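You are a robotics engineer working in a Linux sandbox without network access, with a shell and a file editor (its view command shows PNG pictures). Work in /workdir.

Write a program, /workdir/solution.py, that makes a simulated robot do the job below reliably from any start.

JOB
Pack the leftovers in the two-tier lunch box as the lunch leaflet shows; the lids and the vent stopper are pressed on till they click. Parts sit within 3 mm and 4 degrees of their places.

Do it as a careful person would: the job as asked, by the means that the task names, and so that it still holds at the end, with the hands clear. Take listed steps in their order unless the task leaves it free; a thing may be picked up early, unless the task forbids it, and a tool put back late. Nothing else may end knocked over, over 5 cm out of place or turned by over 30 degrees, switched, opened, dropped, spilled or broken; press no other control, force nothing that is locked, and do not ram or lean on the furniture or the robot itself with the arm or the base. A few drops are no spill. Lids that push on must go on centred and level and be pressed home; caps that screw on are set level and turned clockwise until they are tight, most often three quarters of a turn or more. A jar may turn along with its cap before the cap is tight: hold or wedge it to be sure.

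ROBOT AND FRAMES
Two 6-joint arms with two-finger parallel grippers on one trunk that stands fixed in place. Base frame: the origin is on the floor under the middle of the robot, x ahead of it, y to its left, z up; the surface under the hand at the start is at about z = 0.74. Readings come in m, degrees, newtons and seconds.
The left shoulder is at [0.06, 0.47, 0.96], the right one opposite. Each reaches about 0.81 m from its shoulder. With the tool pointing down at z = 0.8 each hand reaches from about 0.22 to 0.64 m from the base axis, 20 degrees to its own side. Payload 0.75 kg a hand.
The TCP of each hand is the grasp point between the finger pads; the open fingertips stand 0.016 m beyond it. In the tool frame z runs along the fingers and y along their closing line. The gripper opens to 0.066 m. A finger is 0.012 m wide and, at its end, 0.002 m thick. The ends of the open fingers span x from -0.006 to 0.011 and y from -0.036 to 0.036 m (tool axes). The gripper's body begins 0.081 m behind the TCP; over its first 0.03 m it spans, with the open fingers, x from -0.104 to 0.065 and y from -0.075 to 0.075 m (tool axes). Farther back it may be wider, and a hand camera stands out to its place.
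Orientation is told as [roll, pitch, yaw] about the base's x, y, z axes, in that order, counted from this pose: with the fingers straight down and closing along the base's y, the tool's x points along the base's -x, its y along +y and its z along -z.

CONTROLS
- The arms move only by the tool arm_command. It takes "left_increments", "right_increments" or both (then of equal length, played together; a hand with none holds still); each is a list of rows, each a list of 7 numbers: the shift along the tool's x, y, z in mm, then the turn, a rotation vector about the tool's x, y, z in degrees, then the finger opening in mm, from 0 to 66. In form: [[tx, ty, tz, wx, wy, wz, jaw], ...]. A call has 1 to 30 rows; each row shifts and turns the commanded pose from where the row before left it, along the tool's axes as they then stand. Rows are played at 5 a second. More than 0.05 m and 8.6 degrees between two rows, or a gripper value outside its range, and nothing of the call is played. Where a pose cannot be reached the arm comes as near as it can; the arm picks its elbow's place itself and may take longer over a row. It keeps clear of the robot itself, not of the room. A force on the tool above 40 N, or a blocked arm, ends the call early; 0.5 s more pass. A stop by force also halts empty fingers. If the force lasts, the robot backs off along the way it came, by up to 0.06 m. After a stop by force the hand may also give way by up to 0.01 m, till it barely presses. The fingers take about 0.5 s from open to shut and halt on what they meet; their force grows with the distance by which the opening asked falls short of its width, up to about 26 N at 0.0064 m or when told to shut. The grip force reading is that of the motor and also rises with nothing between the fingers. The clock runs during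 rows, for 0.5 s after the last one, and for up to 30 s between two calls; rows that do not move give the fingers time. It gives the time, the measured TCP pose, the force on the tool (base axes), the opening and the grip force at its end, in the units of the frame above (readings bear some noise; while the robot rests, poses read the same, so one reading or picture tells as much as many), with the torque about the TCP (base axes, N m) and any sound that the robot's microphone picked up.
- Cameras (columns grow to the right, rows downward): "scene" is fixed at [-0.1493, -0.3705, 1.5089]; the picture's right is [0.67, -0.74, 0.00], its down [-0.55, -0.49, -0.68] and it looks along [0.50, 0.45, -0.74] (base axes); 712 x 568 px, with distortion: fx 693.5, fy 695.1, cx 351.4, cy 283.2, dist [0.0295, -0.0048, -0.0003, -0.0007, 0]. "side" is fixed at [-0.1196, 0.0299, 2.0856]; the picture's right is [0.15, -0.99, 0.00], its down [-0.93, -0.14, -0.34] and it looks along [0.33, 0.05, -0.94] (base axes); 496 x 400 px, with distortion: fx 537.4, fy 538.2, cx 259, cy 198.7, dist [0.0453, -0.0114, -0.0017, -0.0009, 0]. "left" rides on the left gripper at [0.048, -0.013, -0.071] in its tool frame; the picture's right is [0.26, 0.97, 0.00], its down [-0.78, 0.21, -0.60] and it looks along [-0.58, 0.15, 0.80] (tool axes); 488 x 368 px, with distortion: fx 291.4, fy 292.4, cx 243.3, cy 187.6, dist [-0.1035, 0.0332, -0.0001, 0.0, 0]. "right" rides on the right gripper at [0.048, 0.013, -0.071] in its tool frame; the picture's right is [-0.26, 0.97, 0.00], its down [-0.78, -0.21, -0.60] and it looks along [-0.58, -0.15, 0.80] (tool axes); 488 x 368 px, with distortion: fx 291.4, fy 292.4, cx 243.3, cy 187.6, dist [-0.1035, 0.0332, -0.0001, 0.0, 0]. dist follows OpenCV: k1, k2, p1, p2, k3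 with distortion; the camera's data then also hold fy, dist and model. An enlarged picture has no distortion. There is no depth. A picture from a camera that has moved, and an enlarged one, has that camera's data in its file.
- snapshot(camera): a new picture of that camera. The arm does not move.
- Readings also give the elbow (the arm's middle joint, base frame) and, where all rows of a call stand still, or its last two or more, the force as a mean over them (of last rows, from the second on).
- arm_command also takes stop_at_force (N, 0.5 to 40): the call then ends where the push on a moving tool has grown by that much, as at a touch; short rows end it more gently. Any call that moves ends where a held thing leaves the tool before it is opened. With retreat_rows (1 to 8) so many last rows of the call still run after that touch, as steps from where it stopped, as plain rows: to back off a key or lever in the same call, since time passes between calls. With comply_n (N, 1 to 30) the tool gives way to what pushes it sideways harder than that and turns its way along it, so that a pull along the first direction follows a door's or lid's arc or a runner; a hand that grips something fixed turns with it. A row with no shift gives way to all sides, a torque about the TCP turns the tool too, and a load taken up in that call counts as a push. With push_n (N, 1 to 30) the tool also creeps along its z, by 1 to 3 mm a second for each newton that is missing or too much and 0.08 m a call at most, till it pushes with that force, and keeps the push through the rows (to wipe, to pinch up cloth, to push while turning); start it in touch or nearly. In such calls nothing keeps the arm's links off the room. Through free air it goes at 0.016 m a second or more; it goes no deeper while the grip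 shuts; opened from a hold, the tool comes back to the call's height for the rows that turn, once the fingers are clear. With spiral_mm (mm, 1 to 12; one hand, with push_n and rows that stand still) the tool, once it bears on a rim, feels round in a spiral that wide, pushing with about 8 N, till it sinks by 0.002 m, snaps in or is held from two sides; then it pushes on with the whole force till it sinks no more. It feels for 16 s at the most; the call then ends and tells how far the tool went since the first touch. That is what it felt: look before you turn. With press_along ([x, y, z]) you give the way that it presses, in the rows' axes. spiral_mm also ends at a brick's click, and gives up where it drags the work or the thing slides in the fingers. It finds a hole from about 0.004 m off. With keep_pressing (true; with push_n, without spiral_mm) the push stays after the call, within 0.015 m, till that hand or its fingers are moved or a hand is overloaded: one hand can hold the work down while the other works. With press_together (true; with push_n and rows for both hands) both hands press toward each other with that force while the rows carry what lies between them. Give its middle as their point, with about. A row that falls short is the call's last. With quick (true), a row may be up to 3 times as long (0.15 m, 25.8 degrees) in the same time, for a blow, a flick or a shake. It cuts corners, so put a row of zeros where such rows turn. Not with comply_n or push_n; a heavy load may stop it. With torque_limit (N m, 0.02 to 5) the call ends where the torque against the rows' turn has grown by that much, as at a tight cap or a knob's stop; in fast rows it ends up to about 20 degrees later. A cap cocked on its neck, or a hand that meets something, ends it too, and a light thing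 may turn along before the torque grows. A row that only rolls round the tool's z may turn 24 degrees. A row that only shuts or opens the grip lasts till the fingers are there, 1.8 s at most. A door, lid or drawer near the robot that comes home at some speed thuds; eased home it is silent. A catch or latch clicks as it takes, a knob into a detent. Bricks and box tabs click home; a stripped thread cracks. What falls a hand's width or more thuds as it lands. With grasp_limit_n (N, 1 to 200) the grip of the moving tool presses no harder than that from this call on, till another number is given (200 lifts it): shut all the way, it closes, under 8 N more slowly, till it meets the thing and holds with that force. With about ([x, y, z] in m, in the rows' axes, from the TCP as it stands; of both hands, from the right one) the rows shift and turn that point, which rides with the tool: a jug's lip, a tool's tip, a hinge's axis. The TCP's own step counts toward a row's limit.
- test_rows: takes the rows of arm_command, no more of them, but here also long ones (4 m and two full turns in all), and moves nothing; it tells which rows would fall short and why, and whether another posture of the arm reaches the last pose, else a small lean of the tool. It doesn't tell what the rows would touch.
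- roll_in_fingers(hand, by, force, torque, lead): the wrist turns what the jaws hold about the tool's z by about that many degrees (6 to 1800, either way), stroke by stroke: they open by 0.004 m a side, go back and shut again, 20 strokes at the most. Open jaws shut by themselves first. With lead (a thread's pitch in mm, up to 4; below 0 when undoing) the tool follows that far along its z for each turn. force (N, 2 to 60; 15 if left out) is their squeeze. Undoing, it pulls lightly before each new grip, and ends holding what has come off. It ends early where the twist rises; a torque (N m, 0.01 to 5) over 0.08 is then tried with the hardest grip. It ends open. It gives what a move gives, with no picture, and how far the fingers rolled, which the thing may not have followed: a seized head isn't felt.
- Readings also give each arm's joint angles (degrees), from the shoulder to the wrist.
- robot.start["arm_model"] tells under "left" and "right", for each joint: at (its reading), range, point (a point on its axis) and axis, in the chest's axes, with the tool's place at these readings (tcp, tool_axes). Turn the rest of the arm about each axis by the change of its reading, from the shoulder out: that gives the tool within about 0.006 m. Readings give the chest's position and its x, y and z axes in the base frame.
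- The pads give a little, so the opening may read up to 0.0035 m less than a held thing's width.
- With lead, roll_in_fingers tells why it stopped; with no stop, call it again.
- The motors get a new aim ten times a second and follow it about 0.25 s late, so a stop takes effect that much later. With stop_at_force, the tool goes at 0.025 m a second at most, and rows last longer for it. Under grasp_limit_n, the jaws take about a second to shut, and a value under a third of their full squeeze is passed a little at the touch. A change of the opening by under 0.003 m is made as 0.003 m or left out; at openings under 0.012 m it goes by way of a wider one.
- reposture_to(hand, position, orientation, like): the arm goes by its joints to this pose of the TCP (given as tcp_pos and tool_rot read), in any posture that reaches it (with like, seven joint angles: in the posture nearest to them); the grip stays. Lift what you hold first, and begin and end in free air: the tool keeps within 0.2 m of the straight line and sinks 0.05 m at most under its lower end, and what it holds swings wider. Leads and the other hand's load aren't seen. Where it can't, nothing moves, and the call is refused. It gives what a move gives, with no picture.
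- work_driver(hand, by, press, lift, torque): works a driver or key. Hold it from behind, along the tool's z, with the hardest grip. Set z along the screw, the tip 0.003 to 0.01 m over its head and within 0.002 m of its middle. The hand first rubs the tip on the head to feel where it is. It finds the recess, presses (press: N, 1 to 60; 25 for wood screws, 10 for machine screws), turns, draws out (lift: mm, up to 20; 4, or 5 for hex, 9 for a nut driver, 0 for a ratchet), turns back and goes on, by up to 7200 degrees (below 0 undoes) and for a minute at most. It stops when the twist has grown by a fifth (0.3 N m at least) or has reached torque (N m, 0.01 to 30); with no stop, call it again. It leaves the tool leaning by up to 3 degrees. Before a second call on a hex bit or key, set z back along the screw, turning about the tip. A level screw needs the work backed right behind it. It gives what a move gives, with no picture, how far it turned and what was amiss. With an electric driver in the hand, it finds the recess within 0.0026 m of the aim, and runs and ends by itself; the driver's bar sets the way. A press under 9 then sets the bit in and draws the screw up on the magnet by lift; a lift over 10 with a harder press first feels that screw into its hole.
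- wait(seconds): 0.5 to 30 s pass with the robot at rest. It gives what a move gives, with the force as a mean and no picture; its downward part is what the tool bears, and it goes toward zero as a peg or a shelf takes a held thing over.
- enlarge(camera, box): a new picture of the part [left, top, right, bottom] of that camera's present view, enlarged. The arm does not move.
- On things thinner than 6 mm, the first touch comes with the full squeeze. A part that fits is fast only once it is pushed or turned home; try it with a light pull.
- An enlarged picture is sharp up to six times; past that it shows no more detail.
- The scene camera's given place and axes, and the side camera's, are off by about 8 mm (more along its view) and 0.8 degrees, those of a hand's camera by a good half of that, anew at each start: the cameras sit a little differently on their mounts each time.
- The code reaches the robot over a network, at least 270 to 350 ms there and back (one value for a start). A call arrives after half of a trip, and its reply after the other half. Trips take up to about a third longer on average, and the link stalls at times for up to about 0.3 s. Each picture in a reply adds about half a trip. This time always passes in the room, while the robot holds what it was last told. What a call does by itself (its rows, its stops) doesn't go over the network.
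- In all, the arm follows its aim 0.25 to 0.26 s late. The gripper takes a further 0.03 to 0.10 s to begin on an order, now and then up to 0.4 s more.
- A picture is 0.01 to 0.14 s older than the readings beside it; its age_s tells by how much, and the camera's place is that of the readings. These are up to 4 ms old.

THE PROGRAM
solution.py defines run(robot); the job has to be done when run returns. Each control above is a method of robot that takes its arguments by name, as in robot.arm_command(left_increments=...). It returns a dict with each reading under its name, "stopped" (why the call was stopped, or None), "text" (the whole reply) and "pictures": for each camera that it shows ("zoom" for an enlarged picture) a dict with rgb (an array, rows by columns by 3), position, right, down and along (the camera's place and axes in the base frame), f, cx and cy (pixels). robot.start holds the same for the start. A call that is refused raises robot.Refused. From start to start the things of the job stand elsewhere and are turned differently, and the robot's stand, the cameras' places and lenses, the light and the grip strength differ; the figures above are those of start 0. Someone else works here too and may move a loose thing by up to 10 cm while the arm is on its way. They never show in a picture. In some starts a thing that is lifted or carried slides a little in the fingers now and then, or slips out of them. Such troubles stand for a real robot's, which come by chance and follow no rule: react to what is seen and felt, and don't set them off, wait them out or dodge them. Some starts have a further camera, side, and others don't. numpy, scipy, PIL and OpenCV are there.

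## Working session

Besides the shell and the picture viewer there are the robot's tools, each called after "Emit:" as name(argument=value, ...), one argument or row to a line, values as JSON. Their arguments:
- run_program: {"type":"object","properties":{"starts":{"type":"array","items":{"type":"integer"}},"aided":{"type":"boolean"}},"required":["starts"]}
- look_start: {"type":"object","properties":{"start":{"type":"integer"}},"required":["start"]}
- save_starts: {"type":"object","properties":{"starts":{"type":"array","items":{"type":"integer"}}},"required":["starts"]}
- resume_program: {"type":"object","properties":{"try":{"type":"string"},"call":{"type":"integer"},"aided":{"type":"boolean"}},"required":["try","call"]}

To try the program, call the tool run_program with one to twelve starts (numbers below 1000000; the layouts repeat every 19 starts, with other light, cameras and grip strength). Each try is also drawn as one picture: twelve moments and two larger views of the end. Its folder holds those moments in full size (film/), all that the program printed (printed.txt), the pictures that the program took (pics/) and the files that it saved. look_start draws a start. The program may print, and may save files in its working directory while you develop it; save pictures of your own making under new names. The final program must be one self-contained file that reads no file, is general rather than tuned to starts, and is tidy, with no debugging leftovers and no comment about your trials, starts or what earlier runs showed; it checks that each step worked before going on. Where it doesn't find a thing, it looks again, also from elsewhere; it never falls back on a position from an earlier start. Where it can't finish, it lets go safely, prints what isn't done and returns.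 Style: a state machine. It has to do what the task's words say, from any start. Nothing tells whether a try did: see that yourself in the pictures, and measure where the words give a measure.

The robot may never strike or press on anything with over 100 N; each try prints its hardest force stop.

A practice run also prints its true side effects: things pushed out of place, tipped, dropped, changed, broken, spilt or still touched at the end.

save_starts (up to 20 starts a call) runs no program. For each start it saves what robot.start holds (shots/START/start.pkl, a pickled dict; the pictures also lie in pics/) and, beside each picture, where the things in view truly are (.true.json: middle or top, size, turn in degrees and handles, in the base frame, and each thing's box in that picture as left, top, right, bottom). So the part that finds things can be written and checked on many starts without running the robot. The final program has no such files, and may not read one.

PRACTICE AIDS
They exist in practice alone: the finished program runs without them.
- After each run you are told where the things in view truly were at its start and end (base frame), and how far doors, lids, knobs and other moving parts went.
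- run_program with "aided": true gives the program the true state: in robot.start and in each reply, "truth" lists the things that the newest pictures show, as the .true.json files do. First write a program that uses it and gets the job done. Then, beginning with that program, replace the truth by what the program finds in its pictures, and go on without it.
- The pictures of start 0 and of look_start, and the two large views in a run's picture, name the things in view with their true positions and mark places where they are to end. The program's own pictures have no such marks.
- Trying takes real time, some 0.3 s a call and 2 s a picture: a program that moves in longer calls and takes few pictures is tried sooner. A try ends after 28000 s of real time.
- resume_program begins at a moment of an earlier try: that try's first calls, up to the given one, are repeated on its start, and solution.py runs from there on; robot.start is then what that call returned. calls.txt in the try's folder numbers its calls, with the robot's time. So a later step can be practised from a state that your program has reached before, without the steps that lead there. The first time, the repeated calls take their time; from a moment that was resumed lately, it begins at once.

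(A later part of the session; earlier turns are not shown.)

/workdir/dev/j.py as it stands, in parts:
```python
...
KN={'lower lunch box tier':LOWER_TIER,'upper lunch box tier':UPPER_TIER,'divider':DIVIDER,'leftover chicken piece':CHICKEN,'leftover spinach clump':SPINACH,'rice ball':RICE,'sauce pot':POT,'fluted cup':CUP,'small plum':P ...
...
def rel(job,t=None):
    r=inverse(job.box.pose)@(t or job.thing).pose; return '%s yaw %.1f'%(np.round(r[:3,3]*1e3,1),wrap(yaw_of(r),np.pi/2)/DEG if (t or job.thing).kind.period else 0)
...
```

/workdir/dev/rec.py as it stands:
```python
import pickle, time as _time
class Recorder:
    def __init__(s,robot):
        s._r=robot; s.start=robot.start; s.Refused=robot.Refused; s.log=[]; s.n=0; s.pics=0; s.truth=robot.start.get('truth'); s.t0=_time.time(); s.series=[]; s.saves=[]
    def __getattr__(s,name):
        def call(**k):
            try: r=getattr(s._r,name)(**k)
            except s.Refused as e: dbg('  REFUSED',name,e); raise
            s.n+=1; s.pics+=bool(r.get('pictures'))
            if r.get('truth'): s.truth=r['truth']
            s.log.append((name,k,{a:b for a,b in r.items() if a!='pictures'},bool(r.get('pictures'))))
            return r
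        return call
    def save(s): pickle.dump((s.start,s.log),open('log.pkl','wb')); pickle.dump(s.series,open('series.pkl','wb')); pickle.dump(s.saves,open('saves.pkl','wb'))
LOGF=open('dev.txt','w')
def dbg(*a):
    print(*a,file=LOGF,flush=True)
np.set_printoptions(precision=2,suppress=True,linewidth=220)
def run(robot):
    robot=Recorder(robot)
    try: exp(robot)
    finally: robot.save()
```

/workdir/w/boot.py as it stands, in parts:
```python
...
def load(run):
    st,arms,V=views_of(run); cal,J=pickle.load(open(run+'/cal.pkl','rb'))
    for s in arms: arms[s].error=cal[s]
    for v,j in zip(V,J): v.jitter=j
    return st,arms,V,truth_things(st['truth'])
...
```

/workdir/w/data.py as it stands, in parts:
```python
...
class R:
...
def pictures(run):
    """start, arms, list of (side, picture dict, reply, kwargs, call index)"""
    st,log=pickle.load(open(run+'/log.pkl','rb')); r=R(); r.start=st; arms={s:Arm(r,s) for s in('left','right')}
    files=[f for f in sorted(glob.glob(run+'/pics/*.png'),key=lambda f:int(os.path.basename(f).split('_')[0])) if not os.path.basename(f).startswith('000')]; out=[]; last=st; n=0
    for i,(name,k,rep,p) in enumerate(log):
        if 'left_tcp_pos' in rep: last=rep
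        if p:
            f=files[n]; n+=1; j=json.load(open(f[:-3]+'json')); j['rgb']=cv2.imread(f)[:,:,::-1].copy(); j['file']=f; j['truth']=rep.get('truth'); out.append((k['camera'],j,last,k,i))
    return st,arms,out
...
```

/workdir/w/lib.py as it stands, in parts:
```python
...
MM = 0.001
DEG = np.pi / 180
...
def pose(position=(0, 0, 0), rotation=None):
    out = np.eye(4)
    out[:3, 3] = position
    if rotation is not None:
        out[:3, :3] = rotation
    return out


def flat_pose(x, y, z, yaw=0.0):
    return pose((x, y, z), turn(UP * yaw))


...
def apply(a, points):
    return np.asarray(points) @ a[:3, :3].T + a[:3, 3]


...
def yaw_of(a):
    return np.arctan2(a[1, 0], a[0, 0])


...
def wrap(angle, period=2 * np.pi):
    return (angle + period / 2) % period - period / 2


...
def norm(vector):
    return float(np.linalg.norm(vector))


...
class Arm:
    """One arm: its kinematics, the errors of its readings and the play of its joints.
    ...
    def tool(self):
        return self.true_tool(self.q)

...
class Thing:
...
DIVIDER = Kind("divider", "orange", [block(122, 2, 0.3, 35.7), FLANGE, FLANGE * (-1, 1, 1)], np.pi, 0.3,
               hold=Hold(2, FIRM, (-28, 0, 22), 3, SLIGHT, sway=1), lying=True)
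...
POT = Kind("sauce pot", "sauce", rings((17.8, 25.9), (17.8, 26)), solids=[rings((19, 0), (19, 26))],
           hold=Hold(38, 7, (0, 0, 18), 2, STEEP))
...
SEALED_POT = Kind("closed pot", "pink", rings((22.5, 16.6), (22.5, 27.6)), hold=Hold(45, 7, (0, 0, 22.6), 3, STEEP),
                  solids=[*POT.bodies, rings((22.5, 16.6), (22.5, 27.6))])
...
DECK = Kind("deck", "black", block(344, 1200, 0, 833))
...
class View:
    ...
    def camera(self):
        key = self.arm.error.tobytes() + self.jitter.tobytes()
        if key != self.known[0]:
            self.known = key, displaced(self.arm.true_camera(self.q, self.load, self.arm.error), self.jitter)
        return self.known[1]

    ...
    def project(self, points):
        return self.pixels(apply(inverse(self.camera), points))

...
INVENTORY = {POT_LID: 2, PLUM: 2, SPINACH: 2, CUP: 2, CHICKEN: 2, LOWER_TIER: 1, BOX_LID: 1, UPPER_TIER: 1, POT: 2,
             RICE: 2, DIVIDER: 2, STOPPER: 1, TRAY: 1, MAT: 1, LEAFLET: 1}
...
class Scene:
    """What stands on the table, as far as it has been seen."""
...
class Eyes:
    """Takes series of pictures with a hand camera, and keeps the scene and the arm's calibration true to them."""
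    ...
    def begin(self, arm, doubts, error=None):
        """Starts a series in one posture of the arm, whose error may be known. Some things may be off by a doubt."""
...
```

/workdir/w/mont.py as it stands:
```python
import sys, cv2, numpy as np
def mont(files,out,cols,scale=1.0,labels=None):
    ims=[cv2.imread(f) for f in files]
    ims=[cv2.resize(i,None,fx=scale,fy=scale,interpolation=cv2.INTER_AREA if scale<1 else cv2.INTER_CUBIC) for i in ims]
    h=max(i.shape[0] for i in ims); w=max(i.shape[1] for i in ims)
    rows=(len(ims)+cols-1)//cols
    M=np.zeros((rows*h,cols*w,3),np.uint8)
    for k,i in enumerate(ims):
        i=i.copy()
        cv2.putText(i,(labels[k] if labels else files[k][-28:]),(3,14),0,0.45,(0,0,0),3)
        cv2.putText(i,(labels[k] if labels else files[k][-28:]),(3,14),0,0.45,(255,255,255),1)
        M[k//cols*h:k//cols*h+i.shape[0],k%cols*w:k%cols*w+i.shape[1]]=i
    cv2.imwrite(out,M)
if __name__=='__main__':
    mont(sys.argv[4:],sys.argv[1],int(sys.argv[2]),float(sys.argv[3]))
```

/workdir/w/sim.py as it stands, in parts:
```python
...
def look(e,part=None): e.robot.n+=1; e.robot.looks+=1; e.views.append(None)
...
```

```bash
cd /workdir && du -sh runs/019_start10 && df -h /workdir | tail -1; sed -n 1,75p runs/019_start5/dev.txt | cut -c1-200
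```

```text
160M	runs/019_start10
/dev/vda        252G  2.7G   79G   4% /
> survey divider call 0 t=0
  missing []
> claim_box divider call 36 t=149
> plan divider call 36 t=149
  leg left last cost 0.0 pick [0.   0.   0.58] place [379.51 119.66 780.25] [ 0.   -0.    2.03] open 16 cpu 0.1
> preview divider call 36 t=150
  look 38 cal (0.2 0.2 0.0|0.0 -0.0 -0.1) box (-0.7 -0.6 0.0|-0.0 -0.0 -0.2) low:108/108 +3
  look 40 cal (-0.7 -0.4 1.2|0.1 -0.1 -0.2) box (-0.2 0.1 -0.0|0.0 -0.0 -0.3) low:103/105 +0
> approach divider call 40 t=169
  look 42 cal (0.5 -0.0 0.7|0.0 -0.1 -0.0) box (0.0 0.0 0.0|0.0 0.0 0.0) div:93/101 +0
  look 44 cal (1.7 0.6 -0.3|0.3 -0.5 -0.3) box (0.0 0.0 0.0|0.0 0.0 0.0) div:93/136 +0
> grasp divider call 44 t=175
  settle 46 (0.0 -0.8 -0.0|-0.1 -0.0 0.0) F [ 2.1 -0.4  0.1]
  settle 47 (0.4 -0.0 -0.3|-0.1 0.2 0.1) F [ 0.8 -0.6 -0.3]
  gap 1.9 (0.4 0.0 -0.3|0.0 0.0 0.0)
> carry divider call 49 t=182
  load q0.97 seen0.38 (0.8 0.4 0.1|-0.0 -0.2 -0.4) gap 1.9
  look 51 cal (-0.5 0.1 1.2|0.2 -0.1 -0.1) box (-0.1 -0.3 0.0|0.0 -0.0 -0.3) low:90/91 +3
  load q0.99 seen0.38 (0.8 0.7 0.5|-0.1 -0.2 -0.7) gap 1.9
  look 53 cal (-0.4 -0.3 1.3|0.1 -0.1 -0.2) box (-0.0 -0.1 0.0|0.0 -0.0 -0.3) low:51/51 +0
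> set_down divider call 53 t=192
  settle 55 (0.3 -0.3 0.4|-0.1 0.0 0.1) F [ 1.2 -2.8 -0.9]
  settle 61 (0.5 -0.3 0.8|-0.0 -0.0 -0.1) F [ 0.7 -1.   0. ]
  lower 62 entry 57 (-0.5 0.6 -0.6|0.2 0.2 -0.1) F [-2.3  2.4 -1.7]
> release divider call 62 t=210
> check divider call 65 t=213
  look 67 cal (0.2 -0.1 0.4|0.0 -0.0 -0.1) box (-2.7 -0.4 -0.0|0.0 -0.0 -0.2) low:144/144 sau:7/24 div:24/86 +13
  look 68 cal (0.1 0.1 0.7|0.0 -0.0 -0.1) box (-2.7 -0.4 -0.0|0.0 -0.0 -0.2) low:172/172 div:11/151 +0
  MISSES divider 0.07 1.00 [400.62 119.33 763.23] [[0.27, 0.513, 0.762], [0.393, 0.121, 0.762]]
  SETBACK 1 check divider -> search call 68
  OFF divider [0.8 0.  4. ] yaw 0.5 TRUE [-1. -1.  4.] yaw 0 tilt 0
  others
> search divider call 68 t=220
  look 70 cal (0.3 -0.0 -0.3|-0.1 0.1 -0.0) box (-0.3 -0.1 -0.0|0.0 -0.0 0.0) low:104/104 +6
  look 72 cal (-0.1 -0.0 -0.0|0.0 0.0 -0.1) box (-0.1 0.1 -0.0|0.0 -0.0 -0.0) low:149/149 +14
  look 74 cal (0.2 0.4 -0.1|-0.0 0.0 -0.1) box (-0.3 0.2 -0.0|0.0 0.0 -0.0) low:90/93 +2
> check divider call 74 t=233
  look 76 cal (-0.2 0.1 0.6|0.0 0.0 -0.1) box (0.1 -0.1 -0.0|0.0 -0.0 0.0) low:141/141 sau:11/24 div:25/84 +13
  look 77 cal (-0.2 0.2 0.8|0.0 0.0 -0.1) box (0.1 -0.0 -0.0|0.0 -0.0 0.1) low:166/166 div:10/151 +0
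  MISSES divider 0.07 1.00 [400.56 119.36 763.21] [[0.27, 0.513, 0.762], [0.393, 0.121, 0.762]]
  SETBACK 2 check divider -> search call 77
  OFF divider [0.9 0.1 4. ] yaw 0.2 TRUE [-1. -1.  4.] yaw 0 tilt 0
  others
> search divider call 77 t=240
  look 79 cal (-0.0 0.1 0.4|-0.0 0.0 0.0) box (-0.2 -0.2 -0.0|0.0 -0.0 -0.0) low:143/143 +10
  look 81 cal (0.8 0.4 -0.3|-0.1 0.0 -0.1) box (-0.0 -0.2 -0.0|0.0 0.0 -0.1) low:89/92 +2
  look 83 cal (-0.6 0.1 0.9|0.1 -0.0 -0.0) box (-0.1 0.2 -0.0|0.0 0.0 -0.0) low:139/139 +9
> check divider call 83 t=255
  look 85 cal (0.1 0.4 0.8|-0.0 0.0 -0.1) box (-0.0 -0.1 -0.0|0.0 -0.0 0.0) low:143/143 sau:8/24 div:18/85 +13
  look 86 cal (0.1 0.5 0.7|0.0 0.0 -0.1) box (0.0 -0.1 -0.0|0.0 -0.0 0.0) low:169/169 div:11/151 +0
  MISSES divider 0.07 1.00 [399.71 119.57 763.14] [[0.27, 0.513, 0.762], [0.393, 0.121, 0.762]]
  SETBACK 3 check divider -> search call 86
  OFF divider [ 0.8 -0.7  4. ] yaw 1.1 TRUE [-1. -1.  4.] yaw 0 tilt 0
  others
> search divider call 86 t=259
  look 88 cal (0.0 0.2 0.3|-0.0 0.0 -0.0) box (0.1 -0.1 -0.0|0.0 -0.0 -0.0) low:147/147 +9
  look 90 cal (0.1 0.3 0.2|-0.0 0.1 -0.0) box (0.0 -0.1 -0.0|0.0 -0.0 -0.0) low:139/145 +2
  look 92 cal (-0.5 0.1 0.6|0.1 0.1 -0.0) box (-0.0 0.2 -0.0|0.0 -0.0 -0.0) low:93/93 +8
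> plan divider call 92 t=273
  leg left last cost 0.8 pick [-0.   -0.    0.45] place [376.36 120.04 780.12] [ 0.   -0.    1.24] open 16 cpu 0.1
> preview divider call 93 t=274
  look 95 cal (0.2 0.3 0.3|0.0 -0.0 -0.1) box (-0.5 -0.8 0.0|-0.0 -0.0 -0.2) low:108/108 +3
  look 97 cal (-0.7 -0.1 1.3|0.1 -0.1 -0.2) box (-0.1 -0.3 -0.0|0.0 -0.0 -0.2) low:102/102 +0
> approach divider call 97 t=282
  look 99 cal (0.2 -0.0 0.4|0.0 -0.0 0.1) box (0.0 0.0 0.0|0.0 0.0 0.0) div:70/104 +2
  look 101 cal (0.4 0.4 -0.4|0.2 -0.3 -0.4) box (0.0 0.0 0.0|0.0 0.0 0.0) div:90/145 +0
> grasp divider call 101 t=291
  settle 103 (-0.5 0.1 -0.7|-0.0 0.2 -0.0) F [-0.8 -0.1 -1.9]
  settle 104 (0.2 0.4 -0.4|-0.1 -0.1 0.1) F [ 0.7 -0.9 -2.7]
  gap 1.9 (0.2 0.0 -0.3|0.0 0.0 0.0)
> carry divider call 106 t=299
  load q0.94 seen0.38 (0.0 0.4 0.3|-0.1 0.1 -0.5) gap 1.9
  look 108 cal (-0.6 0.2 1.2|0.1 -0.1 -0.1) box (-0.3 -0.2 0.0|0.0 -0.0 -0.2) low:91/91 +3
  load q0.75 seen0.38 (-0.0 0.7 0.9|-0.2 0.1 -0.7) gap 1.9
  look 110 cal (-0.6 -0.1 1.1|0.1 -0.1 -0.2) box (-0.1 -0.1 0.0|0.0 -0.0 -0.2) low:49/49 +0
```

```bash
cd /workdir && grep -n "RESULT\|SETBACK\|MISSES\|JAM\|OFF\|EXC\|STOPPED" runs/019_start10/dev.txt | head -40 | cut -c1-220; tail -30 runs/019_start10/dev.txt | cut -c1-200
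```

```text
31:  RESULT divider [1.2 0.9 4. ] yaw 0.1 TRUE [0. 0. 4.] yaw 0 tilt 0 corr 0 setb 0
37:  MISSES chicken piece 0.03 1.00 [265.61 -59.21 755.06] [[0.259, -0.084, 0.755], [0.273, -0.161, 0.755]]
38:  SETBACK 1 approach chicken piece -> search call 98
81:  JAM 251 entry 45 (1.6 -2.0 6.9|-0.3 -0.5 -0.1) F [-1.1 -0.3  2.5]
95:  OFF chicken piece [-43.9  31.3   4. ] yaw 1.2 TRUE [-45.6  32.2   4. ] yaw 2 tilt 0
122:  OFF chicken piece [-53.5  29.6   4. ] yaw 0.8 TRUE [-54.5  30.1   4. ] yaw 2 tilt 0
149:  OFF chicken piece [-54.5  30.2   4. ] yaw 0.7 TRUE [-55.5  30.    4. ] yaw 2 tilt 0
178:  RESULT chicken piece [-53.   30.5   4. ] yaw 0.8 TRUE [-53.6  31.1   4. ] yaw 2 tilt 0 corr 3 setb 1
222:  MISSES chicken piece 0.37 1.00 [266.61  40.75 751.11] [[0.426, 0.193, 0.755], [0.269, 0.045, 0.751]]
223:  SETBACK 1 approach chicken piece -> search call 752
253:  OFF chicken piece [-53.7 -29.6   4. ] yaw 2.3 TRUE [-54.5 -30.    4. ] yaw 2 tilt 0
280:  OFF chicken piece [-53.  -29.7   4. ] yaw 2.1 TRUE [-53.5 -29.9   4. ] yaw 2 tilt 0
307:  OFF chicken piece [-51.6 -28.2   4. ] yaw 2.1 TRUE [-52.5 -28.9   4. ] yaw 2 tilt 0
336:  RESULT chicken piece [-53.3 -30.5   4. ] yaw 2.2 TRUE [-53.5 -30.9   4. ] yaw 2 tilt 0 corr 3 setb 1
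364:  RESULT spinach clump [-52.1  30.5  26. ] yaw 0.0 TRUE [-52.6  31.1  26. ] yaw 0 tilt 0 corr 0 setb 0
392:  RESULT spinach clump [-51.6 -32.2  26. ] yaw 0.0 TRUE [-51.5 -31.9  26. ] yaw 0 tilt 0 corr 0 setb 0
> carry rice ball call 55823 t=27543
  load q0.93 seen0.73 (0.1 0.3 0.7|0.0 -0.0 0.0) gap 38.9
  look 55825 cal (0.1 0.5 0.4|0.2 0.0 -0.0) box (0.6 2.4 -0.0|-0.0 -0.0 0.2) low:48/49 chi:5/18 +5
  load q0.53 seen0.74 (-0.0 0.2 -0.2|0.0 -0.0 0.0) gap 38.9
  look 55827 cal (0.7 0.3 0.4|0.2 0.1 -0.1) box (0.7 2.5 0.0|-0.0 0.0 0.1)  +1
> set_down rice ball call 55827 t=27554
  settle 55828 (0.2 -0.1 -0.4|0.2 -0.1 -0.1) F [ 0.3 -0.3 -1.6]
  settle 55832 (-1.0 -1.2 -0.7|-0.2 0.3 0.0) F [ 0.7  2.1 -0.6]
  lower 55833 entry 9 (0.7 -0.1 1.2|0.1 -0.2 0.2) F [-0.7 -1.1 -0.6]
> release rice ball call 55833 t=27567
> plan rice ball call 55836 t=27572
  leg right relay cost 6.9 pick [ 0.    0.   57.46] place [251.5   44.82 769.  ] [ 0.    0.   72.89] open 56 cpu 34.7
> approach rice ball call 56609 t=27938
  look 56611 cal (0.1 0.7 1.0|0.3 0.0 -0.1) box (-0.3 0.3 -0.0|-0.0 -0.0 0.1) low:52/59 chi:7/19 ric:46/46 +10
  look 56613 cal (0.0 0.7 0.5|0.2 -0.0 -0.1) box (-0.2 0.4 -0.0|-0.0 -0.0 0.0) chi:5/12 spi:5/11 ric:63/79 +2
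> grasp rice ball call 56613 t=27945
  settle 56615 (0.3 0.9 0.2|-0.0 0.1 0.2) F [-0.3 -2.4 -0.8]
  settle 56616 (0.1 -0.1 0.7|0.0 -0.0 0.0) F [-0.1  0.  -0.4]
  gap 38.8 (0.2 0.0 1.0|0.0 0.0 0.0)
> carry rice ball call 56618 t=27954
  load q1.00 seen0.72 (-0.4 0.2 0.2|-0.0 -0.0 0.0) gap 38.9
  look 56620 cal (0.1 1.1 0.2|0.3 0.1 -0.0) box (-0.5 -2.4 -0.0|0.0 -0.0 -0.4) low:24/28 chi:6/13 +3
  load q1.00 seen0.73 (-0.5 0.3 0.2|-0.0 0.0 0.0) gap 38.9
  look 56622 cal (0.2 1.2 0.2|0.3 0.0 -0.1) box (-0.6 -2.5 -0.0|0.0 -0.0 -0.4) div:0/20 +0
> set_down rice ball call 56622 t=27963
  settle 56624 (0.0 -0.1 0.1|-0.2 0.1 -0.1) F [-0.2 -0.3 -1. ]
  settle 56628 (0.2 -0.5 -0.5|-0.1 -0.0 -0.1) F [-2.9 -7.4 -0.6]
  lower 56629 entry 1 (-0.4 1.5 0.6|0.4 -0.1 -0.1) F [ 4.4 12.4  3.8]
> release rice ball call 56629 t=27977
> plan rice ball call 56632 t=27981
```

```bash
cd /workdir
python3 - <<'EOF'
s=open('/workdir/dev/rec.py').read()
s=s.replace("        def call(**k):\n","        def call(**k):\n            if s.n>LIMITS[0] or _time.time()-s.t0>LIMITS[1]: raise SystemError('dev cap')\n")
s=s.replace("class Recorder:","LIMITS=[2600,4200]\nclass Recorder:")
open('/workdir/dev/rec.py','w').write(s)
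EOF
cd runs/019_start5/ov && python3 /workdir/w/mont.py /workdir/w/a.png 2 1.0 0044.jpg 0053.jpg 0067.jpg 0068.jpg
```

```text
(no output)
```

View /workdir/w/a.png

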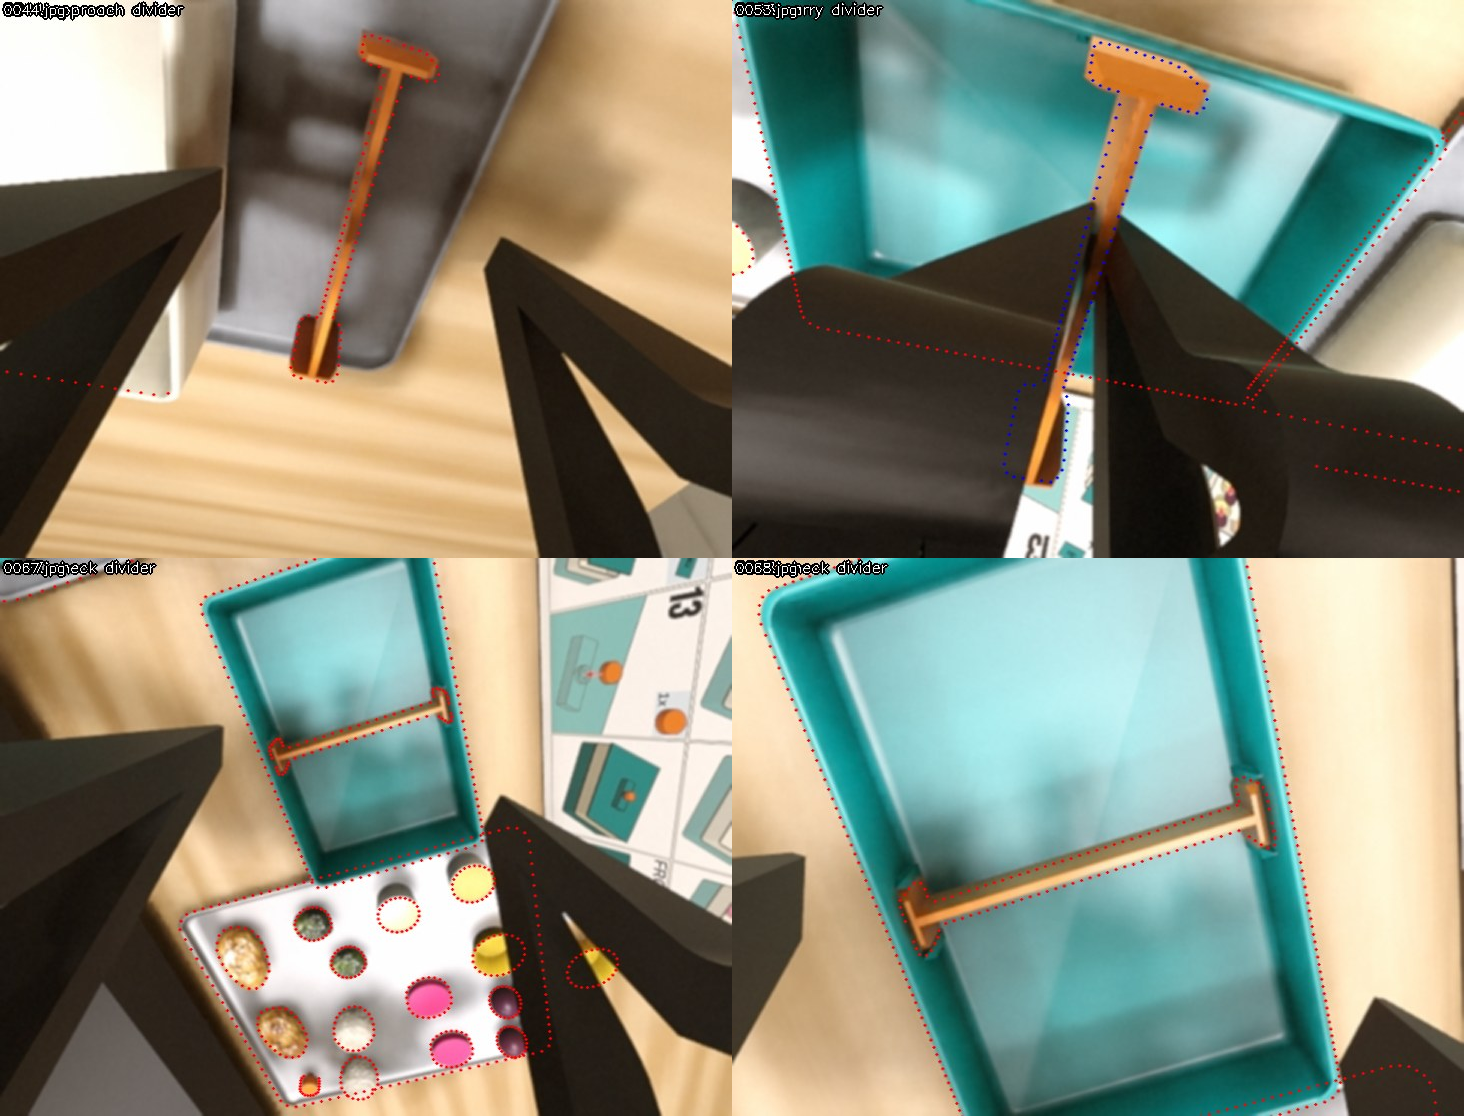

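```bash
cd /workdir && cat > w/t25.py <<'EOF'
from data import *
# box truth along the run
for run in sys.argv[1:]:
    S=pickle.load(open(run+'/series.pkl','rb')); last=None; out=[]
    for s in S[:90]:
        for l in s['looks']:
            for t in l['truth'] or []:
                if t['name']=='lower lunch box tier':
                    p=np.array([*t['centre'][:2],t['yaw']/1e3])*1e3
                    if last is not None and np.abs(p-last).max()>1.5: out.append('%s@%d%s'%(s['state'][:5],l['n'],np.round(p-last).astype(int)))
                    last=p
    print(run[5:],*out)
EOF
ls runs/019_start10 | head; python3 w/t25.py runs/019_start{0,2,5,6,8}; sed -n 57,180p runs/019_start10/dev.txt | grep -v "^> \(rel\|gra\|set\|pre\|app\|che\)\|others" | cut -c1-170 | head -70
```

```text
calls.txt
dev.txt
film
film.png
ov
pics
printed.txt
solution.py
019_start0 check@69[-2  0  0] carry@163[-2  0  1] carry@251[-2 -1 -1] carry@336[-2  0  1] carry@424[-2  0  0] carry@511[-2  0  0] carry@565[-2  1  0] carry@617[-3 -1  0]
019_start2 carry@229[-2  0  0] carry@271[ 3 -1  0] carry@294[ 2 -1  0] carry@306[2 0 0] carry@362[-3 -1  0] carry@373[-2  0  0] carry@387[-2 -1  1] carry@420[-3  0  0]
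019_start5 check@67[-3 -1 -1] carry@120[-2  0  0] carry@134[-2  0 -1] carry@145[-2 -1  0] carry@155[-2  0 -1] carry@214[ 8 -1 -1] carry@245[-3  0  0]
019_start6 carry@160[-2  0  0]
019_start8 check@71[-2  1  1] carry@129[-2 -1  0] carry@163[-2 -1 -1] carry@302[-2  0  0] carry@322[-2  0  0] carry@415[-2  0  0] carry@498[ 2 -1  0] carry@509[-2  0  0] carry@574[ 2 -2  0] carry@584[ 2 -3  0] carry@597[ 2 -2  1]
  settle 211 (-0.1 0.8 0.4|0.1 -0.0 -0.1) F [ 1.9  3.8 -1.1]
  settle 212 (0.2 -0.3 0.1|-0.2 -0.1 -0.0) F [ 1.7  2.  -0.8]
  lower 213 entry 1 (-0.5 -0.6 -0.2|-0.3 -0.0 0.1) F [ 0.3  0.8 -1.1]
> plan chicken piece call 216 t=370
  leg left last cost 3.8 pick [-17.  20.  -1.] place [421.63 186.35 768.05] [-17.    20.    88.99] open 54 cpu 3.6
  look 228 cal (-0.7 0.0 0.1|0.1 0.0 -0.2) box (0.2 -1.3 -0.0|0.0 0.0 -0.3) low:120/120 div:43/88 chi:0/17 +3
  look 230 cal (-0.7 0.4 0.2|0.0 -0.0 -0.1) box (0.6 -1.4 -0.0|0.0 0.0 -0.3) low:69/69 +1
  look 232 cal (-0.1 0.5 -0.7|0.1 0.0 0.0) box (0.7 1.5 -0.0|0.0 0.0 0.1) low:93/93 chi:51/62 +3
  look 234 cal (-0.2 0.9 -1.0|0.1 0.1 0.2) box (0.0 1.4 -0.0|-0.0 0.0 0.3) low:13/13 div:7/17 chi:56/104 +0
  settle 236 (0.1 -0.1 0.2|0.1 -0.0 -0.1) F [-0.5  0.5 -1.2]
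  settle 239 (-0.4 -0.4 1.1|-0.1 0.0 -0.1) F [1.5 0.5 1.1]
  gap 38.4 (-0.8 0.0 0.7|0.0 0.0 0.0)
> carry chicken piece call 241 t=409
  load q0.94 seen0.79 (0.3 0.8 0.3|0.0 0.0 -1.5) gap 38.4
  look 243 cal (-0.6 0.1 0.3|-0.0 -0.1 -0.1) box (0.0 0.1 -0.0|0.0 0.0 0.0) low:73/73 div:38/90 +3
  load q0.83 seen0.80 (0.3 1.0 1.1|0.0 0.0 -2.0) gap 38.3
  look 245 cal (-0.5 0.4 0.4|-0.0 -0.1 -0.1) box (0.4 -0.2 -0.0|0.0 0.0 0.0) low:36/38 +1
  settle 247 (0.1 0.0 -0.4|-0.0 -0.0 -0.1) F [ 2.3 -0.3 -1.2]
  JAM 251 entry 45 (1.6 -2.0 6.9|-0.3 -0.5 -0.1) F [-1.1 -0.3  2.5]
> carry chicken piece call 252 t=440
  load q0.96 seen0.79 (0.2 1.1 0.8|0.0 0.0 -2.3) gap 38.3
  look 254 cal (-0.5 -0.1 0.5|-0.1 -0.1 -0.1) box (-0.8 2.0 -0.0|0.0 0.0 -0.2) low:73/73 div:38/90 +3
  load q0.83 seen0.80 (0.1 1.1 1.4|0.0 0.0 -2.2) gap 38.3
  look 256 cal (-0.4 0.1 0.3|-0.0 -0.1 -0.1) box (-0.6 2.1 0.0|0.0 -0.0 -0.2) low:39/40 +1
  settle 257 (-0.4 -0.0 0.1|0.2 -0.0 -0.1) F [-2.1  0.8 -1.9]
  settle 264 (-0.4 -0.1 -0.1|-0.0 0.2 0.1) F [ 1.3 -1.1  0.4]
  lower 265 entry 45 (-0.2 -0.6 0.3|-0.0 0.0 -0.1) F [-0.7 -0.5 -1. ]
  look 271 cal (-0.1 -1.0 -1.3|-0.0 -0.0 -0.0) box (-1.0 7.5 -0.0|0.0 -0.0 -0.2) low:123/132 ric:6/24 div:4/85 chi:47/47 +12
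  look 272 cal (-0.2 -1.5 -1.6|-0.0 -0.0 -0.1) box (-0.9 7.8 -0.0|0.0 -0.0 -0.2) low:156/156 div:21/151 chi:69/98 +0
  OFF chicken piece [-43.9  31.3   4. ] yaw 1.2 TRUE [-45.6  32.2   4. ] yaw 2 tilt 0
> plan chicken piece call 272 t=487
  leg left last cost 3.0 pick [ 17.     0.   -90.62] place [421.5  181.57 769.01] [ 17.    0.  -91.8] open 46 cpu 0.3
  look 274 cal (-0.3 -0.9 0.2|0.1 -0.1 -0.1) box (-0.2 1.9 -0.0|-0.0 0.0 -0.2) low:111/113 ric:4/24 chi:43/57 +14
  look 276 cal (-0.3 -0.7 -0.2|0.1 0.0 -0.1) box (-0.2 1.8 -0.0|-0.0 0.0 -0.2) low:88/92 chi:65/87 +8
  look 278 cal (-0.3 -0.5 0.0|0.1 -0.0 -0.1) box (0.2 0.4 -0.0|-0.0 0.0 -0.0) low:115/116 ric:6/24 chi:46/59 +14
  look 280 cal (-0.1 0.9 1.0|0.3 0.0 -0.2) box (0.6 0.7 -0.1|0.0 0.0 -0.2) low:114/116 chi:67/90 +5
  settle 282 (0.2 -0.0 -0.3|0.0 0.1 -0.1) F [-3.3  2.  -0.9]
  settle 284 (0.2 -0.6 0.3|-0.2 0.0 -0.2) F [-1.3  1.7  0.4]
  gap 38.2 (0.3 0.0 0.2|0.0 0.0 0.0)
> carry chicken piece call 286 t=513
  load q0.75 seen0.81 (-1.1 0.1 -1.6|-0.0 -0.0 -0.2) gap 38.2
  look 288 cal (-0.1 -0.6 0.3|0.1 -0.1 -0.1) box (0.4 0.3 -0.0|-0.0 -0.0 0.0) low:47/49 ric:5/14 +9
  load q0.76 seen0.80 (-1.1 0.2 -1.4|-0.0 -0.0 -0.5) gap 38.2
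  look 290 cal (-0.2 -0.7 -0.3|0.1 -0.0 -0.1) box (0.4 0.1 0.0|-0.0 -0.0 -0.0) low:67/72 +3
  settle 291 (0.3 0.2 0.5|0.1 0.0 0.0) F [-0.3  1.1 -0.9]
  settle 296 (0.2 0.6 0.0|0.1 -0.0 0.3) F [ 3.2 -2.8 -1.2]
  lower 297 entry 45 (0.1 0.2 1.3|-0.0 -0.0 -0.1) F [-0.2  0.3 -1.4]
  look 302 cal (0.1 0.2 0.8|0.1 -0.1 -0.1) box (0.0 -0.3 -0.0|0.0 -0.0 0.1) low:149/149 ric:6/24 div:23/84 chi:45/46 +12
  look 303 cal (-0.0 0.4 1.1|0.1 -0.1 -0.1) box (0.1 -0.1 -0.0|0.0 -0.0 0.1) low:181/181 div:7/149 chi:68/95 +0
  OFF chicken piece [-53.5  29.6   4. ] yaw 0.8 TRUE [-54.5  30.1   4. ] yaw 2 tilt 0
> plan chicken piece call 303 t=550
  leg left last cost 2.6 pick [ 17.     0.   -91.08] place [421.74 183.32 769.  ] [ 17.     0.   -91.88] open 54 cpu 0.3
  look 305 cal (-0.1 0.1 0.7|0.1 -0.1 -0.1) box (0.0 1.3 -0.0|-0.0 0.0 0.0) low:109/111 ric:5/24 chi:40/53 +14
  look 307 cal (-0.1 0.0 0.1|0.1 -0.1 -0.2) box (-0.1 1.1 -0.0|-0.0 0.0 -0.1) low:85/91 chi:83/93 +8
  look 309 cal (-0.2 0.1 0.2|0.2 -0.1 -0.2) box (0.4 0.2 -0.0|-0.0 0.0 0.1) low:118/121 ric:6/24 chi:42/58 +14
  look 311 cal (-0.1 0.4 -0.0|0.2 -0.0 -0.2) box (0.5 0.1 -0.0|-0.0 0.0 0.1) low:95/100 chi:67/92 +4
  settle 313 (0.2 0.9 0.9|-0.1 -0.1 0.3) F [ 0.5 -0.7 -1.4]
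  settle 314 (0.2 0.1 0.5|-0.1 -0.2 0.2) F [ 0.3 -0.8 -0.6]
  gap 38.0 (0.2 0.0 0.4|0.0 0.0 0.0)
> carry chicken piece call 316 t=576
  load q0.80 seen0.81 (-0.8 0.1 -0.6|-0.0 -0.0 -0.2) gap 38.0
  look 318 cal (-0.1 -0.0 0.5|0.1 -0.1 -0.2) box (0.6 -0.2 -0.0|-0.0 -0.0 0.3) low:47/49 ric:3/14 +9
  load q0.78 seen0.82 (-0.6 0.3 -0.3|-0.0 -0.0 -0.5) gap 38.0
  look 320 cal (-0.1 -0.1 0.2|0.1 -0.1 -0.2) box (0.1 -0.4 0.0|-0.0 0.0 -0.1) low:58/63 +3
  settle 322 (0.1 -0.3 -0.7|-0.1 -0.0 -0.1) F [-1.2  1.  -1.6]
  settle 327 (0.3 -0.5 0.4|-0.0 -0.1 -0.0) F [ 0.4 -1.5 -0.9]
  lower 328 entry 45 (0.3 0.7 1.4|-0.1 -0.2 -0.1) F [ 0.9 -1.9 -0.9]
  look 333 cal (0.1 0.1 0.6|0.1 -0.1 -0.1) box (0.0 -0.9 -0.0|0.0 -0.0 0.1) low:152/152 ric:8/24 div:24/86 chi:45/46 +12
  look 334 cal (0.1 0.2 0.6|0.1 -0.1 -0.1) box (0.1 -0.9 -0.0|0.0 -0.0 0.1) low:178/178 div:8/149 chi:66/96 +0
  OFF chicken piece [-54.5  30.2   4. ] yaw 0.7 TRUE [-55.5  30.    4. ] yaw 2 tilt 0
```

```bash
cd /workdir && cat > w/t26.py <<'EOF'
from data import *
import re
for run in sys.argv[1:]:
    st,log=pickle.load(open(run+'/log.pkl','rb')); L=open(run+'/dev.txt').read().split('\n'); shown=0
    for i,l in enumerate(L):
        if l.startswith('> set_down') and shown<4:
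            a=int(L[i+1].split()[1]); m=[x for x in L[i:i+5] if x.startswith(('  lower','  JAM'))][0]; b=int(m.split()[1])
            if float(m.split()[3])<30: continue
            P=[np.array(log[n-1][2]['left_tcp_pos'])*1e3 for n in range(a,b+3)]; shown+=1
            print(run[5:],m.split()[0],' '.join('(%.1f %.1f %.0f)'%tuple(p-P[0]) for p in P[1:]))
EOF
python3 w/t26.py runs/019_start{0,2,5,6,8}; python3 - <<'EOF'
import sys; sys.path.insert(0,'/workdir/w')
from data import *
S=pickle.load(open('/workdir/runs/019_start5/series.pkl','rb'))
for s in S[:4]:
    print(s['state'],[ (n,np.round(p[:3,3]*1e3,1)) for n,p,*_ in s['things'] if n in('lower tier',)], [[(t['name'][:5],t['centre'],t['yaw']) for t in l['truth'] if t['name'] in('divider','lower lunch box tier')] for l in s['looks']][-1])
EOF
```

```text
019_start0 lower (-0.5 0.5 -10) (-0.3 -0.4 -20) (-0.6 -0.1 -32) (-0.2 -0.2 -42) (-0.3 0.0 -53) (0.0 -0.9 -54) (0.0 -0.9 -54) (1.9 -1.4 -22)
019_start0 JAM (-0.4 0.6 -12) (0.3 0.2 -21) (1.8 -2.6 -21) (1.3 0.0 9) (19.1 -1.0 118)
019_start0 JAM (0.1 0.4 -11) (0.7 0.2 -21) (1.4 -1.3 -21) (1.2 0.1 9) (19.6 1.3 117)
019_start0 JAM (0.4 -0.2 -11) (0.3 0.3 -21) (1.3 -1.3 -22) (0.6 0.0 8) (20.4 -3.2 117)
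019_start2 lower (-0.3 0.6 -10) (-0.7 1.0 -21) (-0.2 0.1 -32) (-0.2 0.3 -43) (-0.2 0.9 -54) (0.1 -1.0 -53) (0.6 -1.0 -53) (-1.2 1.2 -54) (-0.2 -0.3 -54) (-0.1 -0.4 -54) (-0.5 -1.1 -27)
019_start2 JAM (-0.1 0.1 -10) (-0.9 -0.2 -20) (0.6 -1.7 -20) (0.0 0.2 8) (-0.1 0.0 122)
019_start2 JAM (-0.3 0.4 -11) (0.5 0.2 -21) (1.2 -1.5 -23) (0.3 0.7 9) (-1.8 1.7 120)
019_start2 JAM (-0.2 -0.1 -10) (0.0 0.4 -21) (0.8 -1.6 -23) (0.4 -0.5 9) (-3.1 -3.0 121)
019_start5 lower (-0.9 0.7 -12) (-1.3 1.2 -22) (-0.6 0.3 -33) (-2.1 0.8 -44) (-2.5 1.1 -55) (-1.1 -0.1 -54) (-2.1 0.9 -58) (-2.0 0.8 -58) (-1.4 0.4 -26)
019_start5 JAM (-0.2 0.2 -11) (-0.8 0.1 -20) (0.5 -1.8 -21) (0.1 1.2 10) (2.6 -0.3 122)
019_start5 JAM (0.1 -0.3 -11) (0.3 -0.1 -22) (0.9 -2.1 -24) (0.4 -0.8 9) (3.9 0.6 117)
019_start5 JAM (-0.9 0.0 -12) (-0.9 0.5 -22) (0.2 -1.4 -25) (0.0 -0.3 9) (2.7 -3.8 119)
019_start6 lower (0.1 1.3 -11) (-0.7 0.2 -21) (0.0 0.6 -30) (-0.5 0.3 -41) (0.3 0.8 -52) (0.2 0.1 -55) (0.4 0.2 -55) (1.1 -1.3 -24)
019_start6 JAM (0.3 0.8 -11) (0.8 0.5 -20) (3.1 -2.0 -21) (0.4 -0.7 9) (-2.2 -1.0 116)
019_start6 JAM (-0.5 1.9 -7) (0.0 -0.5 8) (-7.8 3.7 120)
019_start6 JAM (0.6 0.3 -11) (0.8 -0.5 -20) (1.9 -1.7 -22) (-0.5 -0.2 10) (-9.3 -0.5 119)
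019_start8 lower (0.3 0.9 -11) (-0.2 0.4 -22) (0.2 0.2 -32) (0.0 0.3 -43) (0.7 -0.1 -53) (1.3 0.1 -52) (0.5 0.5 -53) (0.6 0.6 -54) (0.9 0.7 -54) (1.6 -0.3 -26)
019_start8 JAM (-1.1 0.2 -11) (0.0 1.1 -23) (1.2 -1.0 -25) (-1.2 -0.3 10) (1.1 -2.0 119)
019_start8 JAM (-0.3 -1.1 -11) (0.5 1.0 -23) (1.5 -1.7 -24) (0.8 -0.2 10) (0.5 -1.2 120)
019_start8 JAM (0.4 0.0 -11) (-0.1 0.3 -21) (1.2 -1.8 -22) (0.3 0.1 8) (2.8 -6.6 123)
preview [('lower tier', array([403.5, 120.5, 741.2]))] [('lower', [0.397, 0.121, 0.767], -88.0), ('divid', [0.27, 0.513, 0.762], -90.0), ('divid', [0.426, 0.513, 0.762], -90.0)]
approach [('lower tier', array([403.3, 120.6, 741.2]))] [('lower', [0.397, 0.121, 0.767], -88.0), ('divid', [0.27, 0.513, 0.762], -90.0), ('divid', [0.426, 0.513, 0.762], -90.0)]
carry [('lower tier', array([403.3, 120.6, 741.2]))] [('lower', [0.397, 0.121, 0.767], -88.0), ('divid', [0.27, 0.513, 0.762], -90.0), ('divid', [0.394, 0.121, 0.83], -89.0)]
check [('lower tier', array([403.2, 120.5, 741.2]))] [('lower', [0.394, 0.12, 0.767], -89.0), ('divid', [0.27, 0.513, 0.762], -90.0), ('divid', [0.393, 0.121, 0.762], -89.0)]
```

```bash
cd /workdir && cat > w/series.py <<'EOF'
"""Offline replay of look series saved by dev/j.py."""
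from data import *
KINDS={k.name:k for k in [*INVENTORY,DECK,SEALED_POT]}
def thing_of(p):
    t=Thing(KINDS[p[0]],p[1].copy()); t.packed,t.covered,t.inspected=p[2:5]; return t
class Run:
    def __init__(s,run):
        s.run=run; s.start,s.log=pickle.load(open(run+'/log.pkl','rb')); s.series=pickle.load(open(run+'/series.pkl','rb'))
        s.files=[f for f in sorted(glob.glob(run+'/pics/*.png'),key=lambda f:int(os.path.basename(f).split('_')[0])) if not os.path.basename(f).startswith('000')]
        r=R(); r.start=s.start; s.robot=r; s.arms={k:Arm(r,k) for k in('left','right')}
    def pic(s,i):
        f=s.files[i-1]; j=json.load(open(f[:-3]+'json')); j['rgb']=cv2.imread(f)[:,:,::-1].copy(); return j
    def setup(s,S):
        arm=s.arms[S['side']]
        for k,v in S['arm'].items(): setattr(arm,k,np.copy(v) if v.ndim else float(v))
        sc=Scene(); sc.things[:]=[thing_of(p) for p in S['things']]; sc.missing=[]
        arm.load,arm.held=(Thing(KINDS[S['load'][0]],np.eye(4)),S['load'][1].copy()) if S['load'] else (None,None)
        e=Eyes(s.robot,sc); T=sc.things
        s.box=T[S['box']] if S['box'] is not None else None; s.thing=arm.load or (T[S['thing']] if S['thing'] is not None else None)
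        return arm,sc,e,{T[i]:d for i,d in S['doubts'].items()}
    def replay(s,S,error=None,doubts=None):
        arm,sc,e,d=s.setup(S); e.begin(arm,doubts(s,d) if doubts else d,S['error'] if error is None else error)
        for l in S['looks']:
            arm.q,arm.gap=l['q'],l['gap']; e.picture=lambda a,part=None: s.pic(l['pic']); e.look(); yield e,l
def true_pose(truth,t,near=None):
    kind=POT if t.kind is SEALED_POT else t.kind
    c=[u for u in truth or [] if KN.get(u['name']) is kind]
    if not c: return None
    u=min(c,key=lambda u:norm(np.array(u['centre'])-t.middle))
    if norm(np.array(u['centre'])-t.middle)>.03: return None
    yaw=u['yaw']*DEG+(np.pi/2 if kind is DIVIDER else 0)
    yaw=yaw_of(t.pose)+wrap(yaw-yaw_of(t.pose),np.pi) if kind.period else yaw_of(t.pose)
    return flat_pose(*u['centre'][:2],u['centre'][2]-kind.size[2]/2,yaw)
EOF
cat > w/t27.py <<'EOF'
from series import *
for run in sys.argv[1:]:
    r=Run(run); n=0
    for S in r.series:
        if S['state']=='carry' and n<2:
            n+=1
            for e,l in r.replay(S):
                tb,tt=true_pose(l['truth'],r.box),true_pose(l['truth'],r.thing)
                if tb is None or tt is None: continue
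                Rt=e.arm.tool[:3,:3]; v=e.views[-1]
                eb=(r.box.pose-tb)[:3,3]; et=(r.thing.pose-tt)[:3,3]
                print(run[5:],l['n'],r.thing.kind.name,'box err',eb*1e3,'thing err',et*1e3,'rel(tool axes)',(et-eb)@Rt*1e3,'held',e.arm.held[:3,3]*1e3)
EOF
python3 w/t27.py runs/019_start{0,2,5,6,8}
```

```text
019_start0 53 divider box err [ 1.04 -1.85  0.8 ] thing err [ 3.17 -3.27  2.32] rel(tool axes) [-2.19 -1.33 -1.52] held [-25.    -0.24  30.5 ]
019_start0 55 divider box err [ 0.97 -1.84  0.79] thing err [ 3.58 -2.57  1.38] rel(tool axes) [-2.61 -0.65 -0.68] held [-25.21  -0.08  30.41]
019_start0 102 divider box err [ 0.98 -1.59  0.73] thing err [ 1.51 -2.15  1.66] rel(tool axes) [-0.37 -0.54 -1.01] held [-27.59   0.07  26.62]
019_start0 104 divider box err [ 0.96 -1.58  0.73] thing err [ 1.6  -2.23  0.52] rel(tool axes) [-0.68 -0.63  0.09] held [-27.45   0.05  26.98]
019_start2 53 divider box err [-4.86  0.84  0.81] thing err [-3.79  1.18 -1.12] rel(tool axes) [-1.11  0.21  1.93] held [-23.03   0.43  35.35]
019_start2 55 divider box err [-4.83  0.78  0.81] thing err [-3.85  0.22 -0.55] rel(tool axes) [-0.89 -0.66  1.37] held [-23.     0.63  35.83]
019_start2 139 divider box err [-4.54 -0.18  0.79] thing err [-4.14 -3.34 -2.04] rel(tool axes) [-0.29 -0.05  4.25] held [-5.44 60.55 34.92]
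019_start2 141 divider box err [-4.54 -0.18  0.79] thing err [-6.89 -2.75 -1.77] rel(tool axes) [-0.65  2.66  3.34] held [-5.42 60.5  34.9 ]
019_start5 51 divider box err [ 6.2  -0.66  1.24] thing err [ 6.41 -0.1  -0.96] rel(tool axes) [-0.22  0.54  2.21] held [-23.23   0.4   35.13]
019_start5 53 divider box err [ 6.25 -0.53  1.24] thing err [ 8.38  0.17 -1.63] rel(tool axes) [-2.16  0.67  2.86] held [-23.22   0.73  35.47]
019_start5 108 divider box err [5.95 0.04 1.11] thing err [ 6.58 -0.07 -0.33] rel(tool axes) [-0.63 -0.12  1.45] held [-23.96   0.38  35.28]
019_start5 110 divider box err [6.15 0.07 1.12] thing err [ 8.66  0.94 -1.59] rel(tool axes) [-2.51  0.87  2.7 ] held [-24.02   0.73  35.93]
019_start6 52 divider box err [-5.08  0.34  0.5 ] thing err [-4.45 -0.09  0.14] rel(tool axes) [-0.65 -0.4   0.36] held [-22.99   0.52  34.15]
019_start6 54 divider box err [-5.12  0.41  0.49] thing err [-3.84  0.33 -0.54] rel(tool axes) [-1.28 -0.03  1.02] held [-23.     0.77  34.24]
019_start6 93 divider box err [-5.34  0.56  0.48] thing err [-4.09  0.05  1.71] rel(tool axes) [-1.27 -0.45 -1.23] held [-23.71   0.39  34.84]
019_start6 95 divider box err [-5.33  0.66  0.47] thing err [-3.87  0.67  0.57] rel(tool axes) [-1.46  0.08 -0.09] held [-23.34   0.52  36.14]
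019_start8 53 divider box err [4.93 1.18 1.04] thing err [7.6  1.04 1.12] rel(tool axes) [-2.68 -0.01 -0.08] held [-25.9   -0.1   35.13]
019_start8 55 divider box err [5.09 0.94 1.03] thing err [ 7.01 -0.17  1.21] rel(tool axes) [-1.96 -1.01 -0.25] held [-26.13   0.17  36.04]
019_start8 95 divider box err [5.32 1.35 0.99] thing err [ 7.5   2.29 -1.02] rel(tool axes) [-2.14  1.03  2.01] held [-25.35   0.14  34.2 ]
019_start8 97 divider box err [5.51 1.04 0.98] thing err [ 6.81  0.1  -2.21] rel(tool axes) [-1.42 -0.94  3.14] held [-25.49   0.25  35.04]
```

```bash
cd /workdir && cat > w/t28.py <<'EOF'
from series import *
ims=[]
for run in sys.argv[1:]:
    r=Run(run)
    for S in r.series[:1]:
        for e,l in r.replay(S): pass
        for v in e.views:
            im=(v.rgb[:,:,::-1]**.8*255).astype(np.uint8); b=r.box
            side=np.sign((v.camera[:3,3]-b.pose[:3,3])@b.pose[:3,1])
            c=v.project(apply(b.pose,np.array([40,side*65,30])*MM)); x0,y0=int(c[0]-60),max(0,int(c[1]-30))
            k=4; crop=cv2.resize(im[y0:y0+60,x0:x0+120],None,fx=k,fy=k,interpolation=cv2.INTER_CUBIC)
            for z,y,col in ((54,65,(0,0,255)),(0,65,(255,0,255)),(54,62.5,(255,0,0))):
                for x in range(-98,99,6):
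                    p=(v.project(apply(b.pose,np.array([x,side*y,z])*MM))-(x0,y0)+.5)*k-.5
                    cv2.circle(crop,(int(p[0]),int(p[1])),1,col,-1)
            ims.append(cv2.resize(crop,(480,240)))
while len(ims)%3: ims.append(ims[0]*0)
cv2.imwrite('w/a.png',np.vstack([np.hstack(ims[i:i+3]) for i in range(0,len(ims),3)]))
EOF
python3 w/t28.py runs/019_start{0,2,5,6,8}
```

```text
(no output)
```

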